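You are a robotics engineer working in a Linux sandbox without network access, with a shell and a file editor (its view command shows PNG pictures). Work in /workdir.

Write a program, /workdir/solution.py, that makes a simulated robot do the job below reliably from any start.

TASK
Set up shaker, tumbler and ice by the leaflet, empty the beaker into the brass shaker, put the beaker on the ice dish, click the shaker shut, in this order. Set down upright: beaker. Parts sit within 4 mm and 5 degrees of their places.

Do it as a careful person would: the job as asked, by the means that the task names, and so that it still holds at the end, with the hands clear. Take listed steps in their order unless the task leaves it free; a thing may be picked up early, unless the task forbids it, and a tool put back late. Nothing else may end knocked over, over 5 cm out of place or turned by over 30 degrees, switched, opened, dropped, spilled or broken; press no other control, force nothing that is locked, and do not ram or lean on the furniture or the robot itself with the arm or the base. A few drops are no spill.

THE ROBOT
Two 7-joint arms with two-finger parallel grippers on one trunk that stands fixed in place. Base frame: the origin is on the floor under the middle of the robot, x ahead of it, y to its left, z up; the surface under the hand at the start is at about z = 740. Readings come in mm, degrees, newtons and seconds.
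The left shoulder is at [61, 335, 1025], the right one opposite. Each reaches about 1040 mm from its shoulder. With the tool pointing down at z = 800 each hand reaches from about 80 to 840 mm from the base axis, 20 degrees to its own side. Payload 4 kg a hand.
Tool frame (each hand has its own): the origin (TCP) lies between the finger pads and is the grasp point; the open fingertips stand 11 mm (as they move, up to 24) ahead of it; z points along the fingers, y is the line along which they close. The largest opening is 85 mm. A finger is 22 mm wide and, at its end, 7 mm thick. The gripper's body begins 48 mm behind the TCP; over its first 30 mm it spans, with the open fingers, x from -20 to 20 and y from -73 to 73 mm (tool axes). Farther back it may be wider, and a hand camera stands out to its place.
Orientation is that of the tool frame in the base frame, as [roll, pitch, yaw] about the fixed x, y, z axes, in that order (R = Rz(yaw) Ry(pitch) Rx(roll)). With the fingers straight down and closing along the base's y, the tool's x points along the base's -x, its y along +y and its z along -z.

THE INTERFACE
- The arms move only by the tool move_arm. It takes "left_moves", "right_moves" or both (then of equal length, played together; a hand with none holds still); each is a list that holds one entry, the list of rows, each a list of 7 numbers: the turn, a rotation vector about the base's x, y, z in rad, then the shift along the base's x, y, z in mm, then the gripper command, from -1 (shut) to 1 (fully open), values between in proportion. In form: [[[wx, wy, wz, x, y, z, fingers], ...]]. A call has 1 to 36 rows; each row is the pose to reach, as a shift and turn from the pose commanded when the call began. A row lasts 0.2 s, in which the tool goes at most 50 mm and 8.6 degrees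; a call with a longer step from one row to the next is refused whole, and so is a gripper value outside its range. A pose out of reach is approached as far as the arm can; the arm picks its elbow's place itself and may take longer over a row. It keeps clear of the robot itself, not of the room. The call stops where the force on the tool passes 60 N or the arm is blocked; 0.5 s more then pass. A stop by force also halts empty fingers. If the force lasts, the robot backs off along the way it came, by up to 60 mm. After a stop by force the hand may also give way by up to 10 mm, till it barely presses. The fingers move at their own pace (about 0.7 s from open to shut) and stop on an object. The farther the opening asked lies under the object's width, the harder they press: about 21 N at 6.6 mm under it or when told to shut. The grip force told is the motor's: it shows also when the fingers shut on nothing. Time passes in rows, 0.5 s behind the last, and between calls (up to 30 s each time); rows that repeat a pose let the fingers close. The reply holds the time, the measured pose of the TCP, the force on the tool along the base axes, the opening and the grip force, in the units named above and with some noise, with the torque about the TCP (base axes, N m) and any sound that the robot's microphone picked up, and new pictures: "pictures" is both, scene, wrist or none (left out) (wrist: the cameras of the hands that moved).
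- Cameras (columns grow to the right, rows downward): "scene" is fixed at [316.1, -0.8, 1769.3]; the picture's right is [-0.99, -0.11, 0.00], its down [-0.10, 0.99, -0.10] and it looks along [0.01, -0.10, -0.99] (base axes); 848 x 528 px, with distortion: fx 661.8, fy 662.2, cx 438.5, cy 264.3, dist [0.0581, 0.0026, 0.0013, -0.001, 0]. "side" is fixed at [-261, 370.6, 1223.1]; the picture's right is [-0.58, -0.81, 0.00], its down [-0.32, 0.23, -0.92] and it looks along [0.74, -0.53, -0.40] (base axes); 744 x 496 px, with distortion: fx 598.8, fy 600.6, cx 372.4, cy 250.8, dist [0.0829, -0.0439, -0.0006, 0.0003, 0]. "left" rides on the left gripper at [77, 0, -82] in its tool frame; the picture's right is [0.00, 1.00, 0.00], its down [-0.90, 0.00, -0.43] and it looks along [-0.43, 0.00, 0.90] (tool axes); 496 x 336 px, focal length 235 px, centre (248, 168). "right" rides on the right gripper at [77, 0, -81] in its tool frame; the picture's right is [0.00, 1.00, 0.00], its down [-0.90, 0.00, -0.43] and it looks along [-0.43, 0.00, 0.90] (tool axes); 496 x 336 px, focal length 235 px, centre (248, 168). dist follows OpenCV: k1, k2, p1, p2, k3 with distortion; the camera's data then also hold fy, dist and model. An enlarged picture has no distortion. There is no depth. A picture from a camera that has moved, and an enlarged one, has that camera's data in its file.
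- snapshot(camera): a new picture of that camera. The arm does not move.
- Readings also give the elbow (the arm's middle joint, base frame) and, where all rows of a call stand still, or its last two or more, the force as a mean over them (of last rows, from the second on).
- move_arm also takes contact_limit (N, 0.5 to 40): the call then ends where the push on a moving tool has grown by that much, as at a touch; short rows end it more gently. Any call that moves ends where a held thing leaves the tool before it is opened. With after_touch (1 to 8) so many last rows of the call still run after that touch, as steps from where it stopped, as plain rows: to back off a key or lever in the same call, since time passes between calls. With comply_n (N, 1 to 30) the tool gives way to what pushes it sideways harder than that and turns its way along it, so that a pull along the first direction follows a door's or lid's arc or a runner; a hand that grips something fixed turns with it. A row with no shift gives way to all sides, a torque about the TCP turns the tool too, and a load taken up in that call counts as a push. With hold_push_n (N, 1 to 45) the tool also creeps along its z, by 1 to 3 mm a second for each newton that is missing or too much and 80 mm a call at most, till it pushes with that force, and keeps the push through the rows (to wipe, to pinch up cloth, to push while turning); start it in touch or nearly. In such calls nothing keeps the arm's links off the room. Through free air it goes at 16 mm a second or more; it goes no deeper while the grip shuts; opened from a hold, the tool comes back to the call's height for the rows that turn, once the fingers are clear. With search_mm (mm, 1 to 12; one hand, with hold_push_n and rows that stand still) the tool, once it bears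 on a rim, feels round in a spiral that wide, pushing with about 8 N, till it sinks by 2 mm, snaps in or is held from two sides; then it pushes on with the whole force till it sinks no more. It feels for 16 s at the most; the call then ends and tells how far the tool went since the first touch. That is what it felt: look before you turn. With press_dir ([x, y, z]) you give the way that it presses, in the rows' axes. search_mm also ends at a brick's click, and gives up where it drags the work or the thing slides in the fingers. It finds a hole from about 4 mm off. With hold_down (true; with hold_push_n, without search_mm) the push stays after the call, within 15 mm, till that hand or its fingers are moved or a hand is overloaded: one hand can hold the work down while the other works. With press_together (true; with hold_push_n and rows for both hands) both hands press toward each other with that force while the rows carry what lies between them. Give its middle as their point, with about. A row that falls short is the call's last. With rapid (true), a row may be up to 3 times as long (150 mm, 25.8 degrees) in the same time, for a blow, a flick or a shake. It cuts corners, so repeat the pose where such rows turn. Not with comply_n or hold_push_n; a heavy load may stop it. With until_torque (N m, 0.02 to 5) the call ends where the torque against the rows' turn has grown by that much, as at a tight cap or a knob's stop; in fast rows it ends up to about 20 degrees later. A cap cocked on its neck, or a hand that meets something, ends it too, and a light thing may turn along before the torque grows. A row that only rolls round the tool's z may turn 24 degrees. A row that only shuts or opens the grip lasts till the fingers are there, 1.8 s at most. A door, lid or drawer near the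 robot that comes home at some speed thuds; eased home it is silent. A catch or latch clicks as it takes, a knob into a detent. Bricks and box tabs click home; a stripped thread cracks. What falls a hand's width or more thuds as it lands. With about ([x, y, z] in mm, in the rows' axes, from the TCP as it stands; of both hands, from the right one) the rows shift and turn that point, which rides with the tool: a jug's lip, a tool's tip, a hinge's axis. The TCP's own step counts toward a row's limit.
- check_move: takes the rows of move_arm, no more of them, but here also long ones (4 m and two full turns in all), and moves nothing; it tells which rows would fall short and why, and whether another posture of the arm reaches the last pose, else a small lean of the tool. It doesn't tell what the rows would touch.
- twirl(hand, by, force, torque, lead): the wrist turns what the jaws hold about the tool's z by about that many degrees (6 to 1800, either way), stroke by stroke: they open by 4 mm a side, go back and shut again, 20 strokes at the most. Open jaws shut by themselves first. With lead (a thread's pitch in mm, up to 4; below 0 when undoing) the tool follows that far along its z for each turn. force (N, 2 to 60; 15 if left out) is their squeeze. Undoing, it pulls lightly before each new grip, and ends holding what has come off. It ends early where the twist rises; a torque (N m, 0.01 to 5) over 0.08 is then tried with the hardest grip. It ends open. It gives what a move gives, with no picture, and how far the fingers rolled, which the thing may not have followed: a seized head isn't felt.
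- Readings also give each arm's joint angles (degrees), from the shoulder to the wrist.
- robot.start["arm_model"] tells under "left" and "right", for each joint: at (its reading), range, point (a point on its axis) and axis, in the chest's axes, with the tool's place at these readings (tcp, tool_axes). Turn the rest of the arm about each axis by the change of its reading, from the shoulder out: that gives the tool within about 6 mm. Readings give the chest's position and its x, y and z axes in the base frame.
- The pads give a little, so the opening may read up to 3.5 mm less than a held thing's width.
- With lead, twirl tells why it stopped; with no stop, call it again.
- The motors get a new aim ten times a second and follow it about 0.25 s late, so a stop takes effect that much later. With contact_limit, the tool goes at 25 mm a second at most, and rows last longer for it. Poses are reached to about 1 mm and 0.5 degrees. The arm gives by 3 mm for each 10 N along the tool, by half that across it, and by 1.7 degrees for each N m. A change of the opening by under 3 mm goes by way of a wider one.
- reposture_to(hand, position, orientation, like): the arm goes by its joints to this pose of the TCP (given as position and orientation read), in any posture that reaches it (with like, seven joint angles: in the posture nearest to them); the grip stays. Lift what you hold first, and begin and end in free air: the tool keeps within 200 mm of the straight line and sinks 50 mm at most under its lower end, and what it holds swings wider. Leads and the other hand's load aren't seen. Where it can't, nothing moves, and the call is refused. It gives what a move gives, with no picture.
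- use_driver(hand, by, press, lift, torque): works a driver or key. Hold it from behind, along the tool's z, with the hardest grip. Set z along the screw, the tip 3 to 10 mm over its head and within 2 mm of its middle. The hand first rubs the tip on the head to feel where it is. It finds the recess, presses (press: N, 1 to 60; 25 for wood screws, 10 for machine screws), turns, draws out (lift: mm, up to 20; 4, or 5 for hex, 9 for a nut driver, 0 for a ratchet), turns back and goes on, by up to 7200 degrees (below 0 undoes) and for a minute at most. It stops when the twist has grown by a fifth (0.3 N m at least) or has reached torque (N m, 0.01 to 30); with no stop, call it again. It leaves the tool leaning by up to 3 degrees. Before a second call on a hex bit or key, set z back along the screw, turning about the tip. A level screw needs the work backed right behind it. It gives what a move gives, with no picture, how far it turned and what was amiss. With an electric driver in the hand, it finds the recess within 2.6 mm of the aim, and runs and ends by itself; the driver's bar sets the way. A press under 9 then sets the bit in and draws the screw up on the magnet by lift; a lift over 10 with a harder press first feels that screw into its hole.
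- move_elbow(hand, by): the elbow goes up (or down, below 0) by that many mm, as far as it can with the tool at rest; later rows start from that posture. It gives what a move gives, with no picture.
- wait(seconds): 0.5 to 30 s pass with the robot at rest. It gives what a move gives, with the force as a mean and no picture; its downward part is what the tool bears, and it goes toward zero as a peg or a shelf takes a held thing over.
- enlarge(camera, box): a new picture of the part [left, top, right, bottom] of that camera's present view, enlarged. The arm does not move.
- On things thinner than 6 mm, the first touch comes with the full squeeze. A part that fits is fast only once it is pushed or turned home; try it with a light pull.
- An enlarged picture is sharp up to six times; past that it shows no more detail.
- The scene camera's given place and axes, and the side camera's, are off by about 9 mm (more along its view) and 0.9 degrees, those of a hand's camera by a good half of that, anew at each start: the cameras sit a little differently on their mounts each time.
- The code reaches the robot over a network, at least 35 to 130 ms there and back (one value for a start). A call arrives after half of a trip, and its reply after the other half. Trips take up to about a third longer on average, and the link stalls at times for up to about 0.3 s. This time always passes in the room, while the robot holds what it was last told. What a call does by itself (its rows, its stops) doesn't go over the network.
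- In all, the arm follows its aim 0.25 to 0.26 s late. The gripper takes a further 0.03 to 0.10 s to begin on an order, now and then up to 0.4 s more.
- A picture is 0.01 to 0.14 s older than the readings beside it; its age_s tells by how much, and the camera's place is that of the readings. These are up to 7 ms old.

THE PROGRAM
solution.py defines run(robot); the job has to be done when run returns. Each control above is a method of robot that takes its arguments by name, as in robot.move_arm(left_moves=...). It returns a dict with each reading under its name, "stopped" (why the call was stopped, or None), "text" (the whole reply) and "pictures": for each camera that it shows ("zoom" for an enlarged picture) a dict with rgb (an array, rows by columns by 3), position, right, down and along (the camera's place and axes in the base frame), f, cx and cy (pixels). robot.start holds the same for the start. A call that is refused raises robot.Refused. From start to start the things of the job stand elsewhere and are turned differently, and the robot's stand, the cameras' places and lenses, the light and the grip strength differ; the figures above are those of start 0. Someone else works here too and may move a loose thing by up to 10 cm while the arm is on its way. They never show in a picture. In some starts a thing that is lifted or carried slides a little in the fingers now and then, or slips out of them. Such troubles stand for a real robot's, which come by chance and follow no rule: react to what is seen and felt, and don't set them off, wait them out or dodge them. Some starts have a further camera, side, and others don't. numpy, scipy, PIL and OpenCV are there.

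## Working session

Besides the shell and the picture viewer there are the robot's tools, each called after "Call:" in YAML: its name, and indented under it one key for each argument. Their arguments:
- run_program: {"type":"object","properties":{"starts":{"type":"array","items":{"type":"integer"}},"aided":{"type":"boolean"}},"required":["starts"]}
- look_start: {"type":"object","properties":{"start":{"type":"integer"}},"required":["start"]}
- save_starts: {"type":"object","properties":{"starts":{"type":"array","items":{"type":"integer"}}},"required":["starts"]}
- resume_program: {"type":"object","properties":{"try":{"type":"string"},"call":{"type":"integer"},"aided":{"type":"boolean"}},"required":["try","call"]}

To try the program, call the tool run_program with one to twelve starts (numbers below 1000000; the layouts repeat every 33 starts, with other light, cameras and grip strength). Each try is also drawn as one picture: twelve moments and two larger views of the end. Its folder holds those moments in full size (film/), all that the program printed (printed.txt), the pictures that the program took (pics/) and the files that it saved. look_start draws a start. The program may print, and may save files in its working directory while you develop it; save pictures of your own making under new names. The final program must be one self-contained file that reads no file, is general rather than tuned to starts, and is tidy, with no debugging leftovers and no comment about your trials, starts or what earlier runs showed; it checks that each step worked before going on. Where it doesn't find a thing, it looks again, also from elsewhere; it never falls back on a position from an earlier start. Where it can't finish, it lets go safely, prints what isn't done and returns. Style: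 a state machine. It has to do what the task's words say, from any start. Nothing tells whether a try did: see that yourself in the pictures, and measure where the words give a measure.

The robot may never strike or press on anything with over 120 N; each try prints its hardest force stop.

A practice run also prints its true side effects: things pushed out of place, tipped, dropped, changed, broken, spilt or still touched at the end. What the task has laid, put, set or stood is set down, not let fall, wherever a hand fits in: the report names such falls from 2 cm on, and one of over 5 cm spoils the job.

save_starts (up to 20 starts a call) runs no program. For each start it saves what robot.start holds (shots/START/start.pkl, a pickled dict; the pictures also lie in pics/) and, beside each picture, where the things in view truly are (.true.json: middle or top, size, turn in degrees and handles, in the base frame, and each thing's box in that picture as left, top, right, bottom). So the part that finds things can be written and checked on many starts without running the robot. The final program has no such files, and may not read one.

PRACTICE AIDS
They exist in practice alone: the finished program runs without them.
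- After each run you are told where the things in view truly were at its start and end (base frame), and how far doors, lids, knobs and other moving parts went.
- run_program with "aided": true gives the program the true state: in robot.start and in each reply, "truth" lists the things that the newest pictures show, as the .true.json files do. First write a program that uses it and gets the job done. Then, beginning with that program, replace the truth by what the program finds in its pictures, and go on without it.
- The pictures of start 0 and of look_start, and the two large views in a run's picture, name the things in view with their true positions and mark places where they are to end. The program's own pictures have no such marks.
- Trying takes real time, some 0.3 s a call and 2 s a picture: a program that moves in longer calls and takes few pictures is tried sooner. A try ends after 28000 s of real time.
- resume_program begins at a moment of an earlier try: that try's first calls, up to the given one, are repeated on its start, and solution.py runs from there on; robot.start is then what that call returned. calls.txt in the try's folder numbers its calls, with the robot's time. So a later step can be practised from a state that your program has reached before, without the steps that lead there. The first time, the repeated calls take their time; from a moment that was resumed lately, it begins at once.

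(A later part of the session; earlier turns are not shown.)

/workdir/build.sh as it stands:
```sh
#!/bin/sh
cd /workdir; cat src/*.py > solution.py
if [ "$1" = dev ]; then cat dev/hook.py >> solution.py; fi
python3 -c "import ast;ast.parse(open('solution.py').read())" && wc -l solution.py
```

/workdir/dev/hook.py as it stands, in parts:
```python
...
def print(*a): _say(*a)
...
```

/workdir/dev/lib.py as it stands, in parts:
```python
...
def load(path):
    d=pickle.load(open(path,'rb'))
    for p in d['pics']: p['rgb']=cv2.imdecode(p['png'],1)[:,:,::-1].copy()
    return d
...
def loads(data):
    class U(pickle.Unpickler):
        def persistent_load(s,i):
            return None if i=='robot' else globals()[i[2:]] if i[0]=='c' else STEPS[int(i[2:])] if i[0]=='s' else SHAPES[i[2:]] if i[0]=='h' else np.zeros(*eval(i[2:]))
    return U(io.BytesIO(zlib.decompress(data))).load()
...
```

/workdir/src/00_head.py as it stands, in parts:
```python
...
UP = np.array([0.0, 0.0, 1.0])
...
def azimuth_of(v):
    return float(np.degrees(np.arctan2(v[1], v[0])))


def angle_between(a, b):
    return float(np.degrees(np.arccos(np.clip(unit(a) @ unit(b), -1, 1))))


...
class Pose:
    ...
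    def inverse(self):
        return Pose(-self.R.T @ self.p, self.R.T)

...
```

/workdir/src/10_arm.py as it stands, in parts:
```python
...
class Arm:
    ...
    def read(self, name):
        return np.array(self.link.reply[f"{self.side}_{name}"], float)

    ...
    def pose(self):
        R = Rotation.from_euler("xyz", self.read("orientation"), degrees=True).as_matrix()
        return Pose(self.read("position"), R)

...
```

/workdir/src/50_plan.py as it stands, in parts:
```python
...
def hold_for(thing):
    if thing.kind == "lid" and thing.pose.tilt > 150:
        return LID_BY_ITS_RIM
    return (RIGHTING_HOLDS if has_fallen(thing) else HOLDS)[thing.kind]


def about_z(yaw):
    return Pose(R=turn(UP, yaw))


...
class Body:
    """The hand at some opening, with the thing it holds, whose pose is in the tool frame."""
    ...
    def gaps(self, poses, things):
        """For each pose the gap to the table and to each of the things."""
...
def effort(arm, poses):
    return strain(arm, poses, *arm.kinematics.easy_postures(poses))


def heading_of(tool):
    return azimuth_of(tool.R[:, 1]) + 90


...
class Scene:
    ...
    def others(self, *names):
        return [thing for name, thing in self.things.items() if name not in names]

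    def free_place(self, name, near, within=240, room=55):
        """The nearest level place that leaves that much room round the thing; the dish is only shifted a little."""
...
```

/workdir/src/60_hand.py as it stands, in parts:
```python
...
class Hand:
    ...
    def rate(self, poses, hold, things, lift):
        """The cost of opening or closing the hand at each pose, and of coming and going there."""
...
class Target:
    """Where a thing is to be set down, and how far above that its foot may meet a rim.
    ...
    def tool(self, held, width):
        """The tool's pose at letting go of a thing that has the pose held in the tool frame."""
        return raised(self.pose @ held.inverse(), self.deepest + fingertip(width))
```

```bash
cd /workdir && cat dev/res.py dev/hook.py && python3 dev/res.py 039_start133 | tail -20; tail -30 runs/039_start133/printed.txt
```

```text
"""res.py RUN            list checkpoints;  res.py RUN CALL STATE  build solution.py resuming there"""
import pickle,sys,os,base64
L=pickle.load(open(f'/workdir/runs/{sys.argv[1]}/log.pkl','rb'))
if len(sys.argv)==2: print(' '.join(f'{c}:{n}' + (f'({w})' if n=='approach' else '') for c,n,w,d in L['ck']))
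else:
    c,n,w,d=[k for k in L['ck'] if k[0]==int(sys.argv[2]) and k[1]==sys.argv[3]][0]
    os.system('/workdir/build.sh dev')
    open('/workdir/solution.py','a').write(f'\nRESUME=({(sys.argv[5] if len(sys.argv)>5 else n)!r},{base64.b64encode(d)!r},{c},{sys.argv[4] if len(sys.argv)>4 else {}})\n')


# ======== dev hook
import pickle, time, traceback
np.set_printoptions(precision=1, suppress=True, linewidth=200)
_KIND={'brass shaker':'shaker','low tumbler':'tumbler','big ice cube':'cube','beaker':'beaker','ice dish':'dish','strainer insert':'strainer','domed shaker lid':'lid','shaker cap':'cap','slate stand':'stand','leaflet':'leaflet','shaker board':'board'}
_LOG=[]; _OUT=[]; _J=[None]; _TRUTH=[]
def _say(*a): _OUT.append(' '.join(str(x) for x in a))
class _Rec:
    def __init__(s,robot): s._r=robot; s.start=robot.start; s.Refused=robot.Refused
    def __getattr__(s,name):
        if name.startswith('__'): raise AttributeError(name)
        def f(**k):
            try: rep=getattr(s._r,name)(**k)
            except s.Refused as e:
                _LOG.append((name,k,str(e))); _say('   REFUSED',name,e); raise
            _LOG.append((name,k,{**rep,'pictures':{c:{a:b for a,b in p.items() if a!='rgb'} for c,p in (rep.get('pictures') or {}).items()}}))
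            if rep.get('truth'): _TRUTH[:]=rep['truth']
            h=[l for l in rep.get('text','').splitlines() if 'heard' in l]
            st=rep.get('stopped')
            if name=='move_elbow': _say(f'   #{len(_LOG)} elbow',[r for n,_,r in _LOG[:-1] if isinstance(r,dict) and k['hand']+'_elbow' in r][-1][k['hand']+'_elbow'],rep[k['hand']+'_elbow'],rep['text'][:0])
            if name=='reposture_to': _say('   reposture',k['hand'])
            if name=='check_move' and 'every row is in reach' not in rep['text']: _say('   check:',rep['text'][:150].replace('\n',' '))
            if h or (st and 'as much as was asked' not in st):
                side='left' if 'left_moves' in k else 'right'
                _say(f'   #{len(_LOG)}',(st or '')[:150].replace('the force on the tool changed by as much as was asked; the commanded pose now lies on the row','TOUCH')[:90],h,np.array(rep[side+'_position']),np.array(rep[side+'_wrist_force']),rep[side+'_grip_width'])
            return rep
        return f
def _err(kind,pose):
    c=pose(SHAPES[kind].middle); T=[t for t in _TRUTH if _KIND.get(t['name'])==kind]
    if not T: return f'{c} t{pose.tilt:.0f}'
    t=min(T,key=lambda t:np.linalg.norm(c-t['centre']))
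    return f"err{c-t['centre']} t{pose.tilt:.0f}/{t['tilt']}"+(f" y{wrap(pose.yaw-t['yaw'],90):.0f}" if kind=='cube' else '')
def _wrap(cls,name,after):
    old=getattr(cls,name)
    def new(self,*a,**k):
        if cls is Job: _J[0]=self
        before=getattr(self,'held',None); r=None
        try:
            r=old(self,*a,**k); return r
        finally:
            try: after(self,r,before,*a)
            except Exception as e: _say('hook',name,repr(e))
    new.__name__=name; setattr(cls,name,new)
def _t(j): return f"[{j.link.reply.get('clock',0):.0f}s #{len(_LOG)}]"
def _stock(j,r,b):
    _say(_t(j),'stock',' | '.join(f'{n} {t.score:.2f} {t.centre.round()} t{t.pose.tilt:.0f}' for n,t in j.scene.things.items() if n not in j.placed and n not in('board','unseen','wall','stand')))
_wrap(Job,'take_stock',_stock)
_wrap(Job,'examine_ice',lambda j,r,b:_say(_t(j),'ice',[(round(float(j.scene[n].score),2),_err('cube',j.scene[n].pose)) for n in CUBES]))
def _choose(j,r,b):
    if r==j.approach:
        p=j.scene[j.name].pose@j.grip; _say(_t(j),'choose',j.name,j.hand.arm.side,'grip',j.grip.p,f'head {heading_of(p):.0f} lean {angle_between(p.axis,-UP):.0f}')
for _n in ('choose','make_room','choose_for_dish','set_upright'): _wrap(Job,_n,_choose)
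_wrap(Hand,'calibrate',lambda h,r,b,*a:_say('calib',h.arm.side,h.mount.p,np.degrees(rotvec(h.mount.R)),r and r.p,r and round(r.yaw,2)))
_wrap(Hand,'recognise',lambda h,r,b,t,o:_say(f'  #{len(_LOG)} hover',f'{r.score:.2f}','moved',r.pose.p-t.pose.p,_err(t.kind,r.pose)))
_wrap(Hand,'look_at_held',lambda h,r,b:_say(f'  #{len(_LOG)} held {h.held.score:.2f} w{h.arm.width}','prior',_err(b.kind,h.arm.pose@b.pose),'fit',_err(b.kind,h.arm.pose@h.held.pose)))
_wrap(Hand,'ways_to_pour',lambda h,r,b,*a:_say('  pour',len(r),np.array(r[:1])))
_wrap(Hand,'look_past_held',lambda h,r,b,t,s:_say(f'     base {t.kind} {r.score:.2f}',r.pose.p-t.pose.p,_err(t.kind,r.pose)))
_wrap(Hand,'is_over',lambda h,r,b,t:_say('     over dish',r))
_wrap(Job,'let_down',lambda j,r,b:_say(f'  #{len(_LOG)} down',j.hand.arm.pose.p-j.setting_pose().p,f'head {heading_of(j.hand.arm.pose):.0f} miss {j.misses}',j.hand.arm.read('wrist_force')))
_FITS=[]; _BEST=[0]; _fp=fit_pose
def fit_pose(*a,**k):
    r=_fp(*a,**k); _FITS[:]=_FITS[-40:]+[r]
    if isinstance(a[0],CubeFromAbove): _BEST[0]=max(_BEST[0],r[1])
    return r
def _rel(j):
    bs=[t for t in _TRUTH if _KIND.get(t['name'])==j.step.base]
    if not bs: return ''
    return [(*(np.array(t['centre'])-[*bs[0]['centre'][:2],0]).astype(int).tolist(),t['tilt']%90) for t in _TRUTH if t['name']=='big ice cube' and level_gap(np.array(t['centre']),np.array(bs[0]['centre']))<20]
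def _ice(j,r,b):
    t=j.scene.things.get(j.name)
    _say(_t(j),' ice check',t and t.pose.p-j.target.pose.p,f'rim {_FITS[-1][1]:.2f} best {_BEST[0]:.2f}','true',_rel(j))
_wrap(Job,'check_ice',_ice)
def _check(j,r,b):
    _BEST[0]=0
    if j.target.entered: return
    wd='dish' in (j.step.kind,j.step.base) and _WD[0]; _WD[0]=False
    (flat,s),(free,s2)=_FITS[-23:-21] if wd else _FITS[-2:]; k=kind_of(j.name)
    if wd: d=best_fit(_FITS[-21:]); _say(f'     dish {d[1]:.2f}',_err('dish',d[0]),'rel',(flat.p-d[0].p)[:2])
    _say(_t(j),f' check {s:.2f} off',flat.p-j.target.pose.p,_err(k,flat),f'free {s2:.2f}',_err(k,free))
_wrap(Job,'check',_check)
_WD=[False]
_wrap(Job,'measure_dish',lambda j,r,b,*a:_WD.__setitem__(0,True))
import io,zlib,base64
_CK=[]
class _P(pickle.Pickler):
    def persistent_id(s,o):
        if isinstance(o,_Rec): return 'robot'
        if isinstance(o,type) and globals().get(o.__name__) is o: return 'c:'+o.__name__
        if isinstance(o,Step) and o in STEPS: return 's:%d'%STEPS.index(o)
        for k,v in SHAPES.items():
            if o is v: return 'h:'+k
        if isinstance(o,np.ndarray) and o.size>20000: return 'z:'+repr((o.shape,str(o.dtype)))
def _loads(data,robot):
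    class U(pickle.Unpickler):
        def persistent_load(s,i):
            return robot if i=='robot' else globals()[i[2:]] if i[0]=='c' else STEPS[int(i[2:])] if i[0]=='s' else SHAPES[i[2:]] if i[0]=='h' else np.zeros(*eval(i[2:]))
    return U(io.BytesIO(zlib.decompress(data))).load()
def _state(name):
    old=getattr(Job,name)
    def new(j):
        v,j.views=j.views,[]; f=io.BytesIO()
        try: _P(f).dump(j); _CK.append((len(_LOG),name,j.name,zlib.compress(f.getvalue())))
        finally: j.views=v
        return old(j)
    new.__name__=name; setattr(Job,name,new)
for _n in ('choose','approach','grasp','pour','carry','let_down','release','check','recover','look_again','finish','set_upright'): _state(_n)
def _stage(j):
    h=j.hand; arm=h.arm; lean,height,dx,dy=j.stage
    P=[Pose(j.origin.p+[dx,dy,height],tool_axes(a,lean)) for a in range(0,360,15)]
    c=effort(arm,P)+np.where(h.body.gaps(P,j.scene.others()).min(1)>23,0,np.inf); _say('stage cost',c.min())
    h.travel(P[int(c.argmin())]); arm.set_fingers(85); arm.set_fingers(0)
    _say('staged',[(t['name'],t['centre'],t['tilt']) for t in (arm.link.call('snapshot',camera='scene').get('truth') or []) if _KIND.get(t['name'])==kind_of(j.name)])
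    raise Trouble('staged drop')
Job.staged=_stage
RESUME=None
_print=print
def print(*a): _say(*a)
def run(robot):
    t0=time.time()
    try:
        if RESUME:
            j=_loads(base64.b64decode(RESUME[1]),_Rec(robot)); j.link.reply={**j.link.reply,**robot.start}
            _LOG.extend([('x',{},{})]*RESUME[2])
            if 'wall' not in j.scene.things: j.set_stand(j.scene['stand'].pose); j.scene.things.pop('unseen')
            for k,v in RESUME[3].items(): setattr(j,k,v)
            Job.survey=lambda s:getattr(s,RESUME[0]); j.run()
        else: Job(_Rec(robot)).run()
    except Exception: _say(traceback.format_exc())
    open('log.txt','w').write('\n'.join(_OUT)+'\n')
    pickle.dump({'start':{k:v for k,v in robot.start.items()},'log':_LOG,'ck':_CK},open('log.pkl','wb'))
    import resource
    _print('\n'.join(l[:70] for l in _OUT if l.startswith(('Trouble','Not','The','Traceback')))[-300:], f'real {time.time()-t0:.0f} mem {resource.getrusage(0).ru_maxrss>>10}')
304:recover 310:look_again 338:choose 338:set_upright 338:approach(cap) 344:grasp 348:carry 352:let_down 355:release 357:look_again 377:choose 377:set_upright 377:look_again 395:choose 395:set_upright 395:look_again 413:choose 413:set_upright 413:look_again 431:choose 431:set_upright 431:look_again 452:choose 452:set_upright 452:look_again 472:choose 472:finish
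Trouble: staged drop
Trouble: the lid has fallen over
Trouble: the lid has fallen over
Trouble: the lid has fallen over
Trouble: the lid has fallen over
Trouble: the lid has fallen over
Trouble: the lid has fallen over
Trouble: the lid has fallen over
Not done: the lid clicked on; the cap clicked on real 321 mem 220
```

```bash
cd /workdir && cat runs/039_start133/log.txt | cut -c1-260 | head -40; python3 dev/res.py 039_start133 377 choose "{'tries':1}"
```

```text
stage cost 1.499205090187867
   #295 elbow [104.9, -715.5, 1192.4] [148.4, -628.7, 1308.6] 
   #297 elbow [166.4, -664.7, 1261.2] [252.4, -563.5, 1320.0] 
   #299 elbow [299.5, -619.1, 1215.5] [319.8, -596.7, 1220.9] 
staged [('domed shaker lid', [458.0, -384.0, 779.0], 180)]
Trouble: staged drop
   #306 elbow [327.5, -626.5, 1155.7] [354.6, -597.3, 1159.8] 
   #308 elbow [341.1, -617.3, 1153.1] [341.1, -617.3, 1153.1] 
   #310 elbow [323.3, -635.1, 1147.3] [323.3, -635.1, 1147.3] 
   #312 elbow [281.2, -640.2, 1203.2] [299.0, -621.3, 1208.9] 
   #314 elbow [254.5, -614.5, 1267.0] [269.4, -598.3, 1270.9] 
   reposture right
   reposture right
[459s #338] stock leaflet 0.52 [ 781. -154.  806.] t0 | cap 0.68 [ 415. -406.  758.] t15 | lid 0.53 [ 457. -385.  779.] t180
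Trouble: the lid has fallen over
[459s #338] choose cap right grip [-3.1 -1.8 29.5] head 211 lean 29
   check: right hand would fall short: row 8 (row 8: joint 6, 7 at its end (1 is at the shoulder); short by 2.0 mm and 8.0 degrees; another posture of the arm r
   reposture right
  #344 hover 0.77 moved [ 0.1  0.2 -0. ] err[-1.5 -0.3  1.3] t15/15
  #349 held 0.57 w46.4 prior err[-0.7 -0.9 -0. ] t15/17 fit err[ 0.6  0.3 -0.7] t15/17
  #352 held 0.54 w46.4 prior err[ 0.3  1.2 -1.2] t0/3 fit err[-0.   1.4 -1.2] t0/3
  #355 down [ 0.4 -0.3  0.6] head 239 miss 0 [ 1.3 -1.1 -0.4]
   reposture right
[527s #377] stock leaflet 0.52 [ 781. -154.  806.] t0 | lid 0.53 [ 457. -385.  779.] t180 | cap 0.63 [ 356. -436.  752.] t0
Trouble: the lid has fallen over
[550s #395] stock leaflet 0.52 [ 781. -154.  806.] t0 | cap 0.63 [ 356. -436.  752.] t0 | lid 0.54 [ 457. -384.  779.] t180
Trouble: the lid has fallen over
[574s #413] stock leaflet 0.52 [ 781. -154.  806.] t0 | cap 0.63 [ 356. -436.  752.] t0 | lid 0.56 [ 457. -384.  779.] t180
Trouble: the lid has fallen over
[596s #431] stock leaflet 0.52 [ 781. -154.  806.] t0 | cap 0.63 [ 356. -436.  752.] t0 | lid 0.56 [ 457. -384.  779.] t180
Trouble: the lid has fallen over
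   reposture right
[626s #452] stock leaflet 0.52 [ 781. -154.  806.] t0 | cap 0.63 [ 356. -436.  752.] t0 | lid 0.57 [ 457. -384.  779.] t180
Trouble: the lid has fallen over
   reposture right
[657s #472] stock leaflet 0.52 [ 781. -154.  806.] t0 | cap 0.63 [ 356. -436.  752.] t0 | lid 0.57 [ 457. -384.  779.] t180
Trouble: the lid has fallen over
Not done: the lid clicked on; the cap clicked on
2361 solution.py
```

Call:
resume_program:
  try: "039_start133"
  call: 377
  aided: true

```text
start 133: the program ran to its end; ended at 730 s after 148 calls; force stops 0; side effects: none; picture: runs/040_start133/film.png
truly, at the start (base frame, mm): brass shaker middle [664.0, 113.0, 799.0], turned -101.0 degrees; low tumbler middle [621.0, -96.0, 786.0], turned -165.0 degrees; big ice cube middle [455.0, 220.0, 772.0], turned -3.0 degrees; big ice cube middle [455.0, 158.0, 772.0], turned 4.0 degrees; big ice cube middle [455.0, 96.0, 772.0], turned -1.0 degrees; beaker middle [599.0, 294.0, 796.0], turned 134.0 degrees; ice dish middle [455.0, 158.0, 754.0], turned -90.0 degrees; strainer insert middle [586.0, -433.0, 759.0], turned 119.0 degrees; domed shaker lid middle [402.0, -278.0, 777.0], turned 138.0 degrees; shaker cap middle [417.0, -406.0, 757.0], turned -117.0 degrees; slate stand middle [518.0, -70.0, 760.0], turned -90.0 degrees; shaker board middle [518.0, -70.0, 745.0], turned -90.0 degrees
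truly, at the end (base frame, mm): brass shaker middle [517.0, -22.0, 817.0], turned -133.0 degrees; low tumbler middle [518.0, -123.0, 794.0], turned 154.0 degrees; big ice cube middle [518.0, -124.0, 784.0], turned -5.0 degrees; beaker middle [454.0, 157.0, 810.0], turned 119.0 degrees; ice dish middle [455.0, 158.0, 754.0], turned -90.0 degrees; strainer insert middle [517.0, -21.0, 882.0], turned 119.0 degrees; domed shaker lid middle [447.0, -350.0, 781.0], turned 154.0 degrees; shaker cap middle [357.0, -435.0, 752.0], turned -88.0 degrees
Trouble: the lid has fallen over
Trouble: the lid has fallen over
Trouble: the lid has fallen over
Trouble: the lid has fallen over
Trouble: the lid has fallen over
Trouble: the lid has fallen over
Trouble: the lid has fallen over
Not done: the lid clicked on; the cap clicked on real 257 mem 219
```

```bash
cd /workdir && cat runs/040_start133/log.txt | cut -c1-260 | head -60; sed -n '/^class Lid/,/^class /p' src/30_shapes.py; grep -n '"lid"' src/30_shapes.py src/40_find.py
```

```text
Trouble: the lid has fallen over
[526s #377] choose lid right grip [  0.  42. -14.] head -0 lean 0
  #380 hover 0.66 moved [0.6 1.1 0. ] err[-1.6 -0.9  0. ] t180/180
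  #385 held 0.57 w3.9 prior err[-1.4  0.1 -0.2] t180/179 fit err[-1.2 -1.1 -1.2] t180/179
  #391 held 0.61 w3.9 prior err[-1.6  0.5 -1.1] t117/116 fit err[-1.2  0.9 -0.6] t117/116
  #394 down [0.2 0.5 0.6] head -30 miss 0 [ 0.4 -1.1  0.1]
   #398 elbow [312.4, -586.4, 1242.1] [312.4, -586.4, 1242.1] 
   #400 elbow [311.5, -588.8, 1240.9] [311.5, -588.8, 1240.9] 
   #402 elbow [310.3, -589.4, 1244.5] [310.3, -589.4, 1244.5] 
   reposture right
[582s #425] stock leaflet 0.52 [ 781. -154.  806.] t0 | cap 0.63 [ 356. -436.  752.] t0 | lid 0.62 [ 446. -350.  780.] t119
Trouble: the lid has fallen over
   reposture right
[611s #445] stock leaflet 0.52 [ 781. -154.  806.] t0 | cap 0.63 [ 356. -436.  752.] t0 | lid 0.58 [ 446. -350.  781.] t119
Trouble: the lid has fallen over
[634s #463] stock leaflet 0.52 [ 781. -154.  806.] t0 | cap 0.63 [ 356. -436.  752.] t0 | lid 0.60 [ 446. -350.  780.] t119
Trouble: the lid has fallen over
   #478 elbow [17.9, -640.0, 1305.6] [115.7, -477.5, 1412.0] 
[659s #482] stock leaflet 0.52 [ 781. -154.  806.] t0 | cap 0.63 [ 356. -436.  752.] t0 | lid 0.60 [ 446. -350.  781.] t119
Trouble: the lid has fallen over
   reposture right
[690s #502] stock leaflet 0.52 [ 781. -154.  806.] t0 | cap 0.63 [ 356. -436.  752.] t0 | lid 0.60 [ 446. -350.  781.] t119
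Trouble: the lid has fallen over
   #517 elbow [32.6, -605.2, 1341.9] [144.2, -453.3, 1421.4] 
[716s #521] stock leaflet 0.52 [ 781. -154.  806.] t0 | cap 0.63 [ 356. -436.  752.] t0 | lid 0.58 [ 446. -350.  781.] t119
Trouble: the lid has fallen over
   reposture right
Not done: the lid clicked on; the cap clicked on
src/30_shapes.py:225:    "lid": Round([(43.4, 0), (43.4, 10.4), (39.8, 20), (32, 31), (19.8, 41), (19.8, 58)], [(19.15, 57.8)],
src/40_find.py:233:    TILTS = {"shaker": (11,), "tumbler": (9, 16), "beaker": (), "strainer": (7, 13), "lid": (9,), "cap": (16,)}
src/40_find.py:234:    FALLEN_TILTS = {"tumbler": (87,), "strainer": (151,), "lid": (118, 180), "cap": (90, 180)}
src/40_find.py:266:        rings = joined([circle(*ring, 28) for ring in shape.rings + ([(44, 8)] if kind == "lid" else [])])
```

View /workdir/runs/040_start133/film.png

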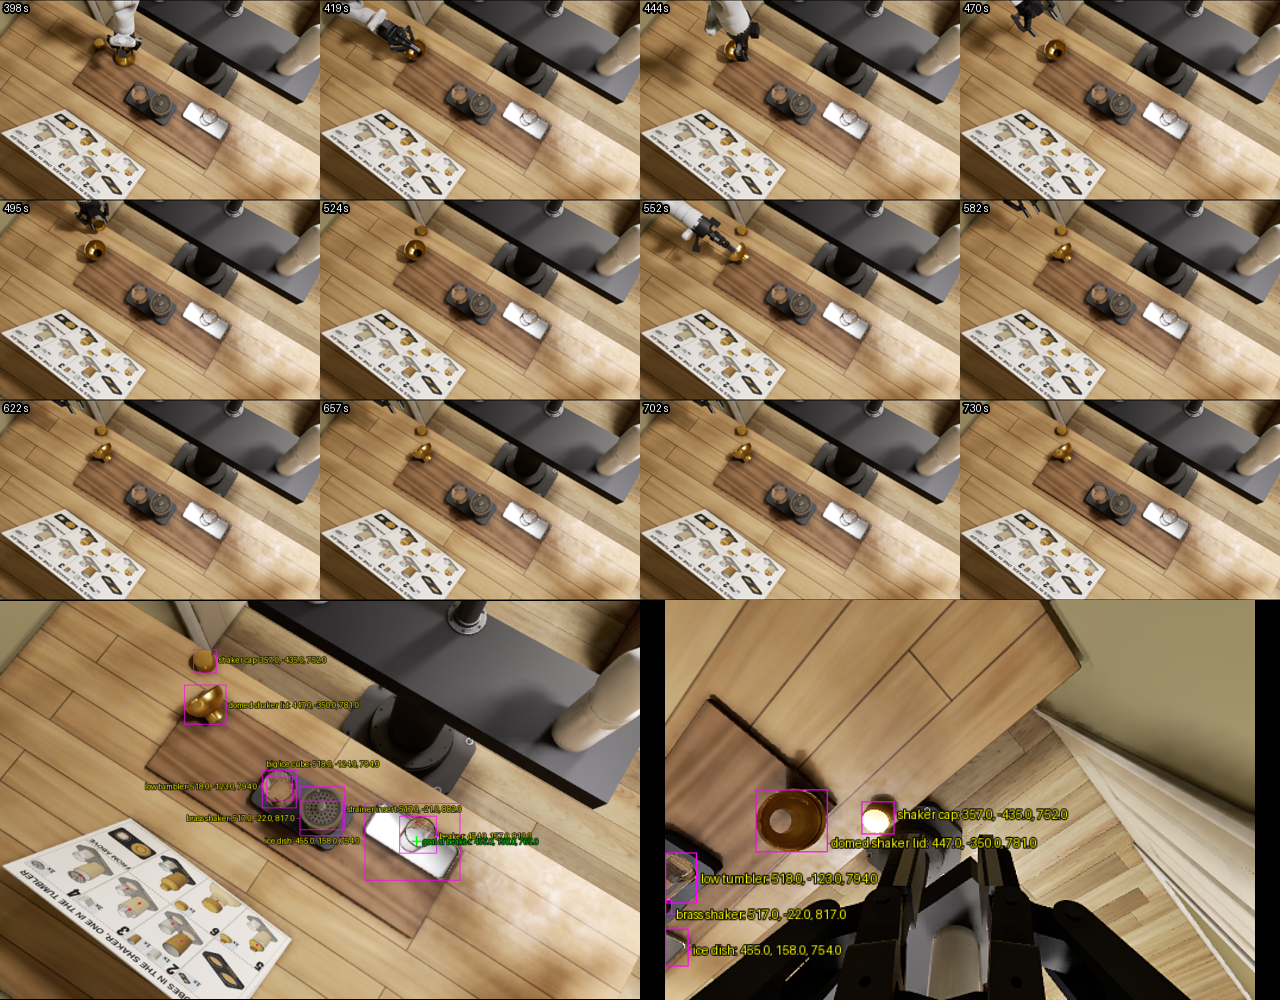

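```bash
cd /workdir && cat dev/lib.py; python3 dev/res.py 040_start133; cat src/00_head.py | sed -n 1,120p
```

```text
import pickle,glob,time,sys,os
for _f in sorted(glob.glob('/workdir/src/*.py')): exec(compile(open(_f).read(),_f,'exec'))
np.set_printoptions(precision=2,suppress=True,linewidth=170)
def load(path):
    d=pickle.load(open(path,'rb'))
    for p in d['pics']: p['rgb']=cv2.imdecode(p['png'],1)[:,:,::-1].copy()
    return d
def draw(view,shape,pose,im=None,col=(0,255,0),sc=1):
    if im is None: im=cv2.resize(view.rgb[:,:,::-1],None,fx=sc,fy=sc,interpolation=cv2.INTER_CUBIC)
    P,T=shape.outline(pose.local(view.camera.p))
    for u in view.project(pose(P))[0]:
        u=(u+.5)*sc-.5
        if abs(u).max()<5000: cv2.circle(im,tuple(int(a) for a in np.round(u*16)),12,col,-1,cv2.LINE_AA,4)
    return im
def mont(ims,n,out='v/a.png'):
    H=max(i.shape[0] for i in ims);W=max(i.shape[1] for i in ims)
    ims=[cv2.copyMakeBorder(i,0,H-i.shape[0],0,W-i.shape[1],0) for i in ims]
    while len(ims)%n: ims.append(ims[0]*0)
    cv2.imwrite(out,np.vstack([np.hstack(ims[i:i+n]) for i in range(0,len(ims),n)]))

def stitch(tiles):
    p=dict(tiles[0]); p['rgb']=np.hstack([np.vstack([tiles[0]['rgb'],tiles[1]['rgb']]),np.vstack([tiles[2]['rgb'],tiles[3]['rgb']])]); return p
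KIND={'brass shaker':'shaker','low tumbler':'tumbler','big ice cube':'cube','beaker':'beaker','ice dish':'dish','strainer insert':'strainer','domed shaker lid':'lid','shaker cap':'cap','slate stand':'stand','leaflet':'leaflet','shaker board':'board'}
def prepare(s):
    d=load(f'data/s{s}.pkl'); st=Pose(*d['stand0']) if 'stand0' in d else Pose([518,-70,770],turn(UP,90)); st=st.at_height(750)
    views=[];ice=[]
    for side in HANDS:
        m=Pose();V=[];raw=[]
        for i in range(6):
            p=stitch([p for p in d['pics'] if p['tag']==f'tile{i}' and p.get('side')==side]); v=View(p,m); v.hidden=finger_mask(v,Pose(*p['tool']),p['width'],7); V.append(v); raw.append(p)
        st,sc=fit_mount(SHAPES['stand'],st,V)
        for v,p in zip(V,raw): v.hidden=finger_mask(v,Pose(*p['tool']),p['width'],2.5)
        views+=V
        for p in d['pics']:
            if p.get('side')==side and p['tag'][:-1]=='ice':
                v=View(p,m); v.hidden=finger_mask(v,Pose(*p['tool']),p['width'],2.5); ice.append(v)
    T={}
    for t in d['truth']:
        if not any(np.linalg.norm(np.array(t['centre'])-u['centre'])<5 for u in T.get(KIND[t['name']],[])): T.setdefault(KIND[t['name']],[]).append(t)
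    return st,views,ice,T
def crop(v,things,r,size=240):
    u,z=v.project(things[0].centre); h=v.f*r/z
    if not v.shows(u): return None
    sc=size/(2*h); M=np.array([[sc,0,size/2-sc*u[0]],[0,sc,size/2-sc*u[1]]]); im=cv2.warpAffine(v.rgb[:,:,::-1],M,(size,size),flags=cv2.INTER_CUBIC)
    for t in things:
      P,_=t.shape.outline(t.pose.local(v.camera.p)); U=v.project(t.pose(P))[0]
      for w in U[v.shows(U)]: cv2.circle(im,tuple(int(a) for a in np.round((M@[*w,1])*16)),10,(0,255,0),-1,cv2.LINE_AA,4)
    return im

import io,zlib
def loads(data):
    class U(pickle.Unpickler):
        def persistent_load(s,i):
            return None if i=='robot' else globals()[i[2:]] if i[0]=='c' else STEPS[int(i[2:])] if i[0]=='s' else SHAPES[i[2:]] if i[0]=='h' else np.zeros(*eval(i[2:]))
    return U(io.BytesIO(zlib.decompress(data))).load()
class Run:
    """All enlarged pictures of a run, with tool pose, truth and the state they were taken in."""
    def __init__(s,name):
        s.name=name; L=pickle.load(open(f'/workdir/runs/{name}/log.pkl','rb')); s.L=L; s.ck=L.get('ck',[])
        files=sorted(glob.glob(f'/workdir/runs/{name}/pics/*_zoom.png'),key=lambda f:int(f.split('/')[-1].split('_')[0])); s.shots=[]; last=dict(L['start'])
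        for i,(n,k,r) in enumerate(L['log']):
            if isinstance(r,str): continue
            last.update(r)
            if n=='enlarge' and k['camera'] in HANDS:
                side=k['camera']; ck=[c for c in s.ck if c[0]<=i]
                s.shots.append(dict(call=i+1,side=side,file=files[len(s.shots)] if len(s.shots)<len(files) else None,pic=r['pictures']['zoom'],box=k['box'],truth=r.get('truth',[]),width=last[side+'_grip_width'],
                    tool=Pose(last[side+'_position'],Rotation.from_euler('xyz',last[side+'_orientation'],degrees=True).as_matrix()),ck=ck[-1] if ck else None,state=ck[-1][1] if ck else 'survey'))
        s.job=loads(s.ck[0][3]) if s.ck else None
        s.mount={a:getattr(s.job,a).mount for a in HANDS} if s.job else {a:Pose() for a in HANDS}
    def picture(s,shot): return dict(shot['pic'],rgb=cv2.imread(shot['file'])[:,:,::-1].copy())
    def view(s,shot,margin=2.5):
        v=View(s.picture(shot),s.mount[shot['side']]); v.hidden=finger_mask(v,shot['tool'],shot['width'],margin); return v
    def wide(s,four,margin=7):
        P=[s.picture(a) for a in four]; p=dict(P[0],rgb=np.vstack([np.hstack([P[0]['rgb'],P[1]['rgb']]),np.hstack([P[2]['rgb'],P[3]['rgb']])]))
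        v=View(p,s.mount[four[0]['side']]); v.hidden=finger_mask(v,four[0]['tool'],four[0]['width'],margin); v.shot=four[0]; return v
    def survey(s,side):
        A=[a for a in s.shots if a['side']==side][:24]; return [s.wide(A[i:i+4]) for i in range(0,24,4)]
def true_of(shot,kind,near):
    T=[t for t in shot['truth'] if KIND.get(t['name'])==kind]
    return min(T,key=lambda t:np.linalg.norm(np.array(t['centre'])-near)) if T else None
def held_view(d):
    v=View(d['pic'],Pose(*d['mount'])); tool=Pose(*d['tool']); v.hidden=finger_mask(v,tool,d['width'],2.5); v.told=tool.inverse()@v.told
    return v,Pose(*d['grip']).inverse(),tool.local(np.array(d['truth']['centre'],float))
BETWEEN_PADS=[4, 0.3, 4, 0.5, 5, 0.5]
377:choose 377:set_upright 377:approach(lid) 380:grasp 384:carry 391:let_down 394:release 402:look_again 425:choose 425:set_upright 425:look_again 445:choose 445:set_upright 445:look_again 463:choose 463:set_upright 463:look_again 482:choose 482:set_upright 482:look_again 502:choose 502:set_upright 502:look_again 521:choose 521:finish
"""Sets up a cocktail shaker by its leaflet, fills it from the beaker and clicks it shut.

Lengths are in mm, angles in degrees, forces in N; places are in the robot's base frame.
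"""
from itertools import islice, product

import cv2
import numpy as np
from scipy.spatial.transform import Rotation

UP = np.array([0.0, 0.0, 1.0])
HANDS = ("left", "right")
TABLE = 740.0
FULL_OPENING = 85.0
WRIST = 310.0
MOST_ROWS = 36


class Trouble(Exception):
    """A step did not work out."""


# ---------------------------------------------------------------- geometry

def unit(v):
    v = np.asarray(v, float)
    return v / np.maximum(np.linalg.norm(v, axis=-1, keepdims=True), 1e-12)


def level(azimuth):
    """The level unit vector at this azimuth."""
    a = np.radians(azimuth)
    return np.array([np.cos(a), np.sin(a), 0.0])


def azimuth_of(v):
    return float(np.degrees(np.arctan2(v[1], v[0])))


def angle_between(a, b):
    return float(np.degrees(np.arccos(np.clip(unit(a) @ unit(b), -1, 1))))


def wrap(angle, period=360.0):
    return (angle + period / 2) % period - period / 2


def turn(axis, angle):
    return Rotation.from_rotvec(unit(axis) * np.radians(angle)).as_matrix()


def rotvec(R):
    return Rotation.from_matrix(R).as_rotvec()


def swing(a, b):
    """The least turn that takes direction a to direction b."""
    axis = np.cross(a, b)
    if np.linalg.norm(axis) < 1e-9:
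        return np.eye(3) if np.dot(a, b) > 0 else turn(np.cross(a, [0.3, 0.5, 0.8]), 180)
    return turn(axis, angle_between(a, b))


class Pose:
    """A place p and an orientation R."""

    def __init__(self, p=(0, 0, 0), R=None):
        self.p = np.array(p, float)
        self.R = np.eye(3) if R is None else np.array(R, float)

    def __matmul__(self, other):
        return Pose(self.p + self.R @ other.p, self.R @ other.R)

    def __call__(self, points):
        return np.asarray(points, float) @ self.R.T + self.p

    def local(self, points):
        return (np.asarray(points, float) - self.p) @ self.R

    def inverse(self):
        return Pose(-self.R.T @ self.p, self.R.T)

    def shifted(self, by):
        return Pose(self.p + by, self.R)

    def at_height(self, z):
        return Pose([self.p[0], self.p[1], z], self.R)

    def turned(self, R, about):
        return Pose(about + R @ (self.p - about), R @ self.R)

    def towards(self, other, part):
        step = Rotation.from_rotvec(part * rotvec(other.R @ self.R.T)).as_matrix()
        return Pose(self.p + part * (other.p - self.p), step @ self.R)

    def gap(self, other):
        """Distance and angle to the other pose."""
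        angle = np.degrees(np.linalg.norm(rotvec(other.R @ self.R.T)))
        return float(np.linalg.norm(other.p - self.p)), float(angle)

    @property
    def axis(self):
        return self.R[:, 2]

    @property
    def tilt(self):
        return angle_between(self.axis, UP)

    @property
    def yaw(self):
        return azimuth_of(self.R[:, 0])


def tool_axes(heading, lean=0.0):
    """Fingers down with the camera on the heading's side; lean swings them out that way."""
    h, t = level(heading), np.radians(lean)
    x, z = h * np.cos(t) + UP * np.sin(t), h * np.sin(t) - UP * np.cos(t)
    return np.column_stack([x, np.cross(z, x), z])
```

```bash
cd /workdir && cat src/10_arm.py; sed -n 215,312p src/30_shapes.py
```

```text
# ---------------------------------------------------------------- the arms

class Kinematics:
    """One arm's joints, worked out for many postures at once."""

    EASY = np.array([0.0, 15.0, 0.0, 85.0, 0.0, 80.0, 0.0])

    def __init__(self, model, chest):
        self.at = np.array(model["at"], float)
        self.low, self.high = np.array(model["range"], float).T
        self.points = np.array(model["point"], float) + chest
        self.axes = unit(model["axis"])
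        self.tcp = np.array(model["tcp"], float) + chest
        self.tool = np.array(model["tool_axes"], float).T
        self.cross = np.array([np.cross(np.eye(3), a) for a in self.axes])
        self.shoulder = self.points[1]

    def forward(self, q):
        """Tool places, tool axes, joint points and joint axes."""
        d = np.radians(q - self.at)
        R, t = np.tile(np.eye(3), (len(q), 1, 1)), np.zeros((len(q), 3))
        points, axes = [], []
        for i, K in enumerate(self.cross):
            points.append(R @ self.points[i] + t)
            axes.append(R @ self.axes[i])
            s, c = np.sin(d[:, i, None, None]), np.cos(d[:, i, None, None])
            R = R @ (np.eye(3) + s * K + (1 - c) * (K @ K))
            t = points[-1] - R @ self.points[i]
        return R @ self.tcp + t, R @ self.tool, np.stack(points, 1), np.stack(axes, 1)

    def solve(self, q, p, R, rounds):
        """Postures near q for the tool poses (p, R), and by how much they miss."""
        middle, half = (self.high + self.low) / 2, (self.high - self.low) / 2
        for k in range(rounds + 1):
            tcp, tool, points, axes = self.forward(q)
            twist = Rotation.from_matrix(R @ tool.transpose(0, 2, 1)).as_rotvec()
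            error = np.hstack([(p - tcp) / 300, twist])
            if k == rounds:
                return q, 300 * np.linalg.norm(error, axis=1)
            lever = np.cross(axes, tcp[:, None] - points) / 300
            J = np.concatenate([lever, axes], 2).transpose(0, 2, 1)
            Jt = J.transpose(0, 2, 1)
            pull = -0.4 * ((q - middle) / half) ** 5
            pull[:, :3] += np.cross(axes[:, :3], points[:, 3:4] - points[:, :3])[:, :, 2] / 3000
            rest = error - (J @ pull[:, :, None])[:, :, 0]
            step = pull + (Jt @ np.linalg.solve(J @ Jt + 4e-4 * np.eye(6), rest[:, :, None]))[:, :, 0]
            step /= np.maximum(1, np.abs(step).max(1, keepdims=True) / 0.35)
            q = np.clip(q + np.degrees(step), self.low, self.high)

    def margin(self, q, miss):
        """Degrees left to the nearest joint's end; below zero where the pose is missed."""
        room = np.minimum(q - self.low, self.high - q)
        room[:, 3] = np.minimum(q[:, 3] - 14, 2 * (self.high[3] - q[:, 3]))
        room[:, 5] = np.minimum(room[:, 5], np.abs(q[:, 5]) + 3)
        return np.where(miss < 6, room.min(1), -miss)

    def follow(self, q, paths):
        """Runs along equally long lists of poses; gives last postures and least margins."""
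        q = np.broadcast_to(q, (len(paths), 7)).astype(float)
        least = np.full(len(paths), np.inf)
        p0, R0 = self.forward(q)[:2]
        for k in range(len(paths[0])):
            p1, R1 = np.array([a[k].p for a in paths]), np.array([a[k].R for a in paths])
            twist = Rotation.from_matrix(R1 @ R0.transpose(0, 2, 1)).as_rotvec()
            far = max(np.linalg.norm(p1 - p0, axis=1).max() / 80, np.linalg.norm(twist, axis=1).max() / 0.3)
            steps = int(far) + 1
            for part in np.arange(1, steps + 1) / steps:
                R = Rotation.from_rotvec(part * twist).as_matrix() @ R0
                q, miss = self.solve(q, p0 + part * (p1 - p0), R, 4)
                least = np.minimum(least, self.margin(q, miss))
            p0, R0 = p1, R1
        return q, least

    def easy_postures(self, poses):
        """For each pose the posture with the elbow up and the joints unwound, and its margin."""
        p, R = np.array([a.p for a in poses]), np.array([a.R for a in poses])
        q = np.tile(self.EASY, (len(poses), 1))
        out = p - WRIST * R[:, :, 2] - self.shoulder
        q[:, 0] = np.clip(np.degrees(np.arctan2(out[:, 1], out[:, 0])), -110, 110) * self.axes[0, 2]
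        q, miss = self.solve(q, p, R, 30)
        return q, self.margin(q, miss)


class Arm:
    """Moves one arm through poses given in the base frame; wall is the y of the wall on the robot's right."""

    def __init__(self, link, side):
        self.link, self.side = link, side
        self.sign = 1 if side == "left" else -1
        start = link.robot.start
        self.kinematics = Kinematics(start["arm_model"][side], np.array(start["chest position"], float))
        self.aim, self.opening, self.wall = self.pose, FULL_OPENING, -np.inf

    def read(self, name):
        return np.array(self.link.reply[f"{self.side}_{name}"], float)

    @property
    def pose(self):
        R = Rotation.from_euler("xyz", self.read("orientation"), degrees=True).as_matrix()
        return Pose(self.read("position"), R)

    @property
    def joints(self):
        return self.read("joint angles")

    @property
    def width(self):
        return float(self.read("grip_width"))

    @property
    def elbow_room(self):
        return self.read("elbow")[1] - self.wall

    def outward(self, point):
        """The azimuth at which the point lies from the shoulder."""
        return azimuth_of(point - self.kinematics.shoulder)

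    def allowing_for_sag(self, pose):
        """What to aim at so that the tool gets to the pose, going by how it misses its present aim."""
        return Pose(pose.p + self.aim.p - self.pose.p, self.aim.R @ self.pose.R.T @ pose.R)

    def rows(self, poses):
        fingers = float(np.clip(2 * self.opening / FULL_OPENING - 1, -1, 1))
        rows = [[*map(float, rotvec(a.R @ self.aim.R.T)), *map(float, a.p - self.aim.p), fingers] for a in poses]
        return {f"{self.side}_moves": [rows]}

    def reaches(self, poses):
        """Whether the robot itself finds all these poses in reach, one after the other."""
        return "every row is in reach" in self.link.call("check_move", **self.rows(poses))["text"]

    def play(self, poses, **options):
        """One call with a row for each pose; tells why it stopped, if it did."""
        stopped = self.link.call("move_arm", **self.rows(poses), **options)["stopped"]
        distance, angle = self.pose.gap(poses[-1])
        if distance > (20 if "contact_limit" in options else 8) or angle > 4:
            stopped = stopped or "the arm fell short"
        self.aim = self.pose if stopped else poses[-1]
        return stopped

    def move(self, *way, speed=220.0, spin=40.0, gently=False, rest=0, **options):
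        """Goes along straight lines through the poses; gently, it eases in and out."""
        corners = [self.aim, *way]
        gaps = np.array([a.gap(b) for a, b in zip(corners, corners[1:])])
        times = np.concatenate([[0], np.cumsum(np.maximum(gaps[:, 0] / speed, gaps[:, 1] / spin) + 1e-6)])
        count = int(np.ceil(times[-1] / 0.2)) + (3 if gently else 0)
        pace = np.ones(count)
        if gently:
            pace = np.minimum(1, np.minimum(np.arange(1, count + 1), np.arange(count, 0, -1)) / 4)
        poses = []
        for t in times[-1] * np.cumsum(pace) / pace.sum():
            k = min(np.searchsorted(times, t), len(way)) - 1
            poses.append(corners[k].towards(corners[k + 1], min(1, (t - times[k]) / (times[k + 1] - times[k]))))
        poses += [way[-1]] * rest
        stopped = None
        while poses and not stopped:
            count, room = MOST_ROWS if options else self.rows_at_once(poses[:MOST_ROWS]), self.elbow_room
            stopped, poses = self.play(poses[:count], **options), poses[count:]
            if self.elbow_room < 210 and not stopped and not options:
                self.link.call("move_elbow", hand=self.side, by=120)
                stopped = "the elbow is too near the wall" if self.elbow_room < min(room, 100) else None
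        return stopped

    def rows_at_once(self, poses):
        """All that a call takes; or just a few, where the elbow, which picks its own way, may swing out to the wall."""
        ways = (poses[:len(poses) // 2 + 1], poses)
        postures = np.vstack([self.kinematics.follow(self.joints, [way[::-3][::-1]])[0] for way in ways])
        foreseen = self.kinematics.forward(postures)[2][:, 3, 1].min() - self.wall
        return MOST_ROWS if min(foreseen, self.elbow_room) > 250 else max(1, int(self.elbow_room - 70) // 65)

    def set_fingers(self, opening):
        self.opening = opening
        self.play([self.aim])

    def reposture(self, pose, like):
        angles = Rotation.from_matrix(pose.R).as_euler("xyz", degrees=True)
        try:
            self.link.call("reposture_to", hand=self.side, position=pose.p.tolist(),
                           orientation=angles.tolist(), like=[float(a) for a in like])
        except self.link.robot.Refused:
            return False
        self.aim = self.pose
        return self.pose.gap(pose)[0] < 10


class Link:
    """Calls the robot, keeps its newest readings and counts the clicks it hears."""

    def __init__(self, robot):
        self.robot, self.reply, self.clicks = robot, robot.start, 0

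    def call(self, name, **arguments):
        reply = getattr(self.robot, name)(**arguments)
        self.reply = {**self.reply, **reply}
        sounds = [line for line in reply.get("text", "").splitlines() if "heard" in line]
        self.clicks += any("snap" in line or "click" in line for line in sounds)
        return reply


    "board": Block(660, 210, 10),
    "stand": Stand(200, 100, 20),
    "dish": Dish(190, 78, 9),
    "cube": Cube(37, 37, 37),
    "leaflet": Leaflet(),
    "shaker": Round([(33.4, 0), (35.0, 3), (41.5, 117.3)], [(40.5, 116.4)], bead=0.55),
    "tumbler": Round([(29.5, 0), (32.8, 71.5)], [(31.8, 70.4)], bead=1.1, clear=True, under=[29.5]),
    "beaker": Round([(26.3, 0), (28.8, 111.3)], [(27.8, 110)], bead=1.05, clear=True),
    "strainer": Round([(36, 0), (37.5, 7), (41.1, 7.5), (41.1, 8.4), (5, 8.8), (5, 14), (8, 14.5), (7.6, 26.4), (6.5, 27)],
                      [(41.1, 8.4), (35.4, 8.7), (7.6, 26.4)], under=[36]),
    "lid": Round([(43.4, 0), (43.4, 10.4), (39.8, 20), (32, 31), (19.8, 41), (19.8, 58)], [(19.15, 57.8)],
                 bead=0.6, under=[43.4, 42]),
    "cap": Round([(22.3, 0), (22.3, 19.9), (19.9, 23.6), (1, 23.7)], [(22.3, 19.9), (19.9, 23.6)], under=[22.3, 20.2]),
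}
# From close by, the tumbler shows best by the dark bands just within its rim and its foot.
CLOSE_SHAPES = {**SHAPES, "tumbler": Round([(28, 0), (29.5, 1.5), (32.8, 71.5)], [(31, 70.8)], bead=0.9, clear=True)}


class Thing:
    """Something on the table, where it was last seen."""

    def __init__(self, kind, pose, score=1.0):
        self.kind, self.shape, self.pose, self.score = kind, SHAPES[kind], pose, score
        self.size = float(np.hypot(self.shape.radius, self.shape.height / 2))

    @property
    def centre(self):
        return self.pose(self.shape.middle)

    def distance(self, points):
        return self.shape.distance(self.pose.local(points))

    def top(self, points):
        """The height of its upper face over or under the points."""
        local = self.pose.local(points)
        return self.pose(np.column_stack([local[:, :2], self.shape.top(local)]))[:, 2]

    def hides(self, points, eye):
        """Which of the points it keeps the eye from seeing."""
        rays = unit(eye - points)
        nearest = ((self.centre - points) * rays).sum(1)
        hidden = np.linalg.norm(points + np.maximum(nearest, 0)[:, None] * rays - self.centre, axis=1) < self.size
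        if hidden.any():
            along = np.maximum(nearest[hidden, None] + np.linspace(-self.size, self.size, 11), 3)
            probes = points[hidden, None] + along[..., None] * rays[hidden, None]
            hidden[hidden] = (self.distance(probes) < -0.5).any(1)
        return hidden


# ---------------------------------------------------------------- the hand's shape, in the tool frame

CAMERA_PLACE = np.array([77.0, 0.0, -82.0])


def fingertip(opening):
    """How far the fingertips stand ahead of the TCP."""
    return float(np.sqrt(57 ** 2 - (opening / 2 - 6.2) ** 2) - 33)


def finger_parts(opening):
    """Pad, backing, joint and links of a finger on the +y side: a half width in x and corners (y, z)."""
    y, z = opening / 2, fingertip(opening)
    knuckle = np.array([np.interp(opening, [0, 37, 85], [58, 68, 73]), np.interp(opening, [0, 37, 85], [-68, -76, -90])])
    return [(11, [(y, z), (y + 7, z), (y + 7, z - 40), (y, z - 40)]),
            (11, [(y + 7, z - 6), (y + 13.5, z - 7), (y + 13.5, z - 39), (y + 7, z - 39)]),
            (13.5, [(y + 13.5, z - 39), (y + 30, z - 46), (y + 31, z - 55), (y + 13.5, z - 56)]),
            (13.5, [(y + 31, z - 50), tuple(knuckle), tuple(knuckle - [13, 4]), (y + 18, z - 56)]),
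            (19.5, [(y + 1, z - 43), (y + 13, z - 41), (19, -85), (7, -85)]),
            (20, [(0, -55), (24, -55), (38, -85), (0, -85)])]


def finger_mask(view, tool, opening, margin):
    """The pixels of a hand's view that its own fingers cover."""
    mask = np.zeros(view.rgb.shape[:2], np.uint8)
    for half, corners in finger_parts(opening):
        for side in (1, -1):
            points = np.array([[x, side * (y + dy), z + dz] for y, z in corners for x in (-half - margin, half + margin)
                               for dy in (-margin, margin) for dz in (-margin, margin)])
            pixels, depth = view.project(tool(points))
            pixels = np.clip(pixels[depth > 5], -2e4, 2e4).astype(np.int32)
            cv2.fillConvexPoly(mask, cv2.convexHull(pixels), 1)
    return mask > 0


def hand_body(opening):
    """Balls that fill the hand and the wrist, as centres and radii."""
    balls = []
    for half, corners in finger_parts(opening):
        for a, b in zip(corners, corners[1:] + corners[:1]):
            for y, z in np.linspace(a, b, int(np.hypot(a[0] - b[0], a[1] - b[1]) / 9) + 1, endpoint=False):
                balls += [(x, side * y, z, 0) for x in (-half, 0, half) for side in (1, -1)]
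    balls += [(0, 0, -112, 40), (0, 0, -145, 45), (0, 0, -185, 47), (0, 0, -230, 47), (0, 0, -275, 50), (0, 0, -315, 55)]
    balls += [(82 + x, y, -93 + x / 2, 18) for x in (-12, 12) for y in (-12, 12)] + [(55, 0, -125, 18)]
    balls += [(60, y, -185, 28) for y in (-25, 0, 25)] + [(-45, 0, -150, 28)]
    balls = np.array(balls, float)
    return balls[:, :3], balls[:, 3]
```

```bash
cd /workdir && cat > dev/u20.py <<'E'
exec(open('/workdir/dev/lib.py').read())
L=pickle.load(open('runs/040_start133/log.pkl','rb'))
c,n,w,d=[k for k in L['ck'] if k[0]==425 and k[1]=='set_upright'][0]
j=loads(d)
lid=j.scene['lid']; print(lid.pose.p,lid.pose.axis,lid.centre, azimuth_of(lid.pose.axis))
place=j.scene.free_place('lid',lid.pose); print(place.p)
hold=hold_for(lid); T=Target(place)
oth=j.scene.others('lid'); print([t.kind for t in oth])
for hand in (j.right,):
  for grip,cost in hold.grips:
    grips=[about_z(y)@grip for y in hold.yaws]; picks=[lid.pose@g for g in grips]
    taking=hand.rate(picks,hold,oth,70)
    places=[T.tool(g.inverse(),hold.width) for g in grips]
    setting=hand.rate(places,hold,oth,T.lift)
    gw=Body(hold.opening).gaps(picks,oth).min(1); gs=Body(hold.width).gaps(picks,oth).min(1); e=effort(hand.arm,picks)
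    print('grip',grip.p, 'take',taking.min(),'set',setting.min())
    for p,a,b,ee,t in zip(picks,gw,gs,e,taking):
        if a>-8: print('   head %.0f lean %.0f'%(heading_of(p),angle_between(p.axis,-UP)),round(a,1),round(b,1),round(ee,1),round(t,1))
    print('   set gaps',Body(hold.opening).gaps(places,oth).min(1).max(),Body(hold.width).gaps(places,oth).min(1).max(), np.sort(effort(hand.arm,places))[:3])
E
python3 dev/u20.py
```

```text
[ 437.74 -374.06  794.2 ] [ 0.3   0.82 -0.49] [ 446.3  -350.23  780.07] 70.23370882946013
[ 449.74 -356.06  750.  ]
['stand', 'board', 'leaflet', 'dish', 'shaker', 'tumbler', 'cube', 'cube', 'cube', 'beaker', 'strainer', 'wall', 'cap']
grip [11.47  0.   64.03] take inf set 3.5019438985885936
   head -88 lean 74 -6.4 -4.9 2.0 inf
   head 240 lean 67 -4.9 -4.1 2.3 inf
   head 231 lean 72 -4.8 -5.0 inf inf
   set gaps 28.934882269475224 28.934882269475224 [0.21 0.21 0.22]
grip [12.69  0.   60.92] take inf set 8.46726260821359
   head -88 lean 66 -4.5 -4.9 1.9 inf
   head 263 lean 59 -4.7 -4.7 1.6 inf
   head 255 lean 55 -4.5 -4.5 1.4 inf
   head 248 lean 54 -2.3 -2.3 1.2 inf
   head 240 lean 58 -4.9 -3.9 1.2 inf
   head 231 lean 64 -4.9 -4.8 5.3 inf
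   set gaps 4.495466815550344 4.495466815550344 [0.27 0.27 0.29]
grip [-13.16   0.    59.79] take inf set 4.7829337264119705
   head 68 lean 49 -6.9 -6.9 0.2 inf
   set gaps 43.18508268276718 41.82318867633482 [1.35 1.38 1.4 ]
grip [-13.79   0.    56.43] take inf set 5.7368237178121895
   head 92 lean 55 -4.6 -4.9 0.7 inf
   head 83 lean 46 -4.2 -4.5 0.4 inf
   head 75 lean 40 2.1 0.7 0.2 inf
   head 68 lean 40 4.5 2.3 0.2 inf
   head 60 lean 44 -3.6 -3.2 0.3 inf
   head 51 lean 52 -4.7 -4.0 1.6 inf
   set gaps 20.165906613011884 20.165906613011884 [1.42 1.48 1.49]
```

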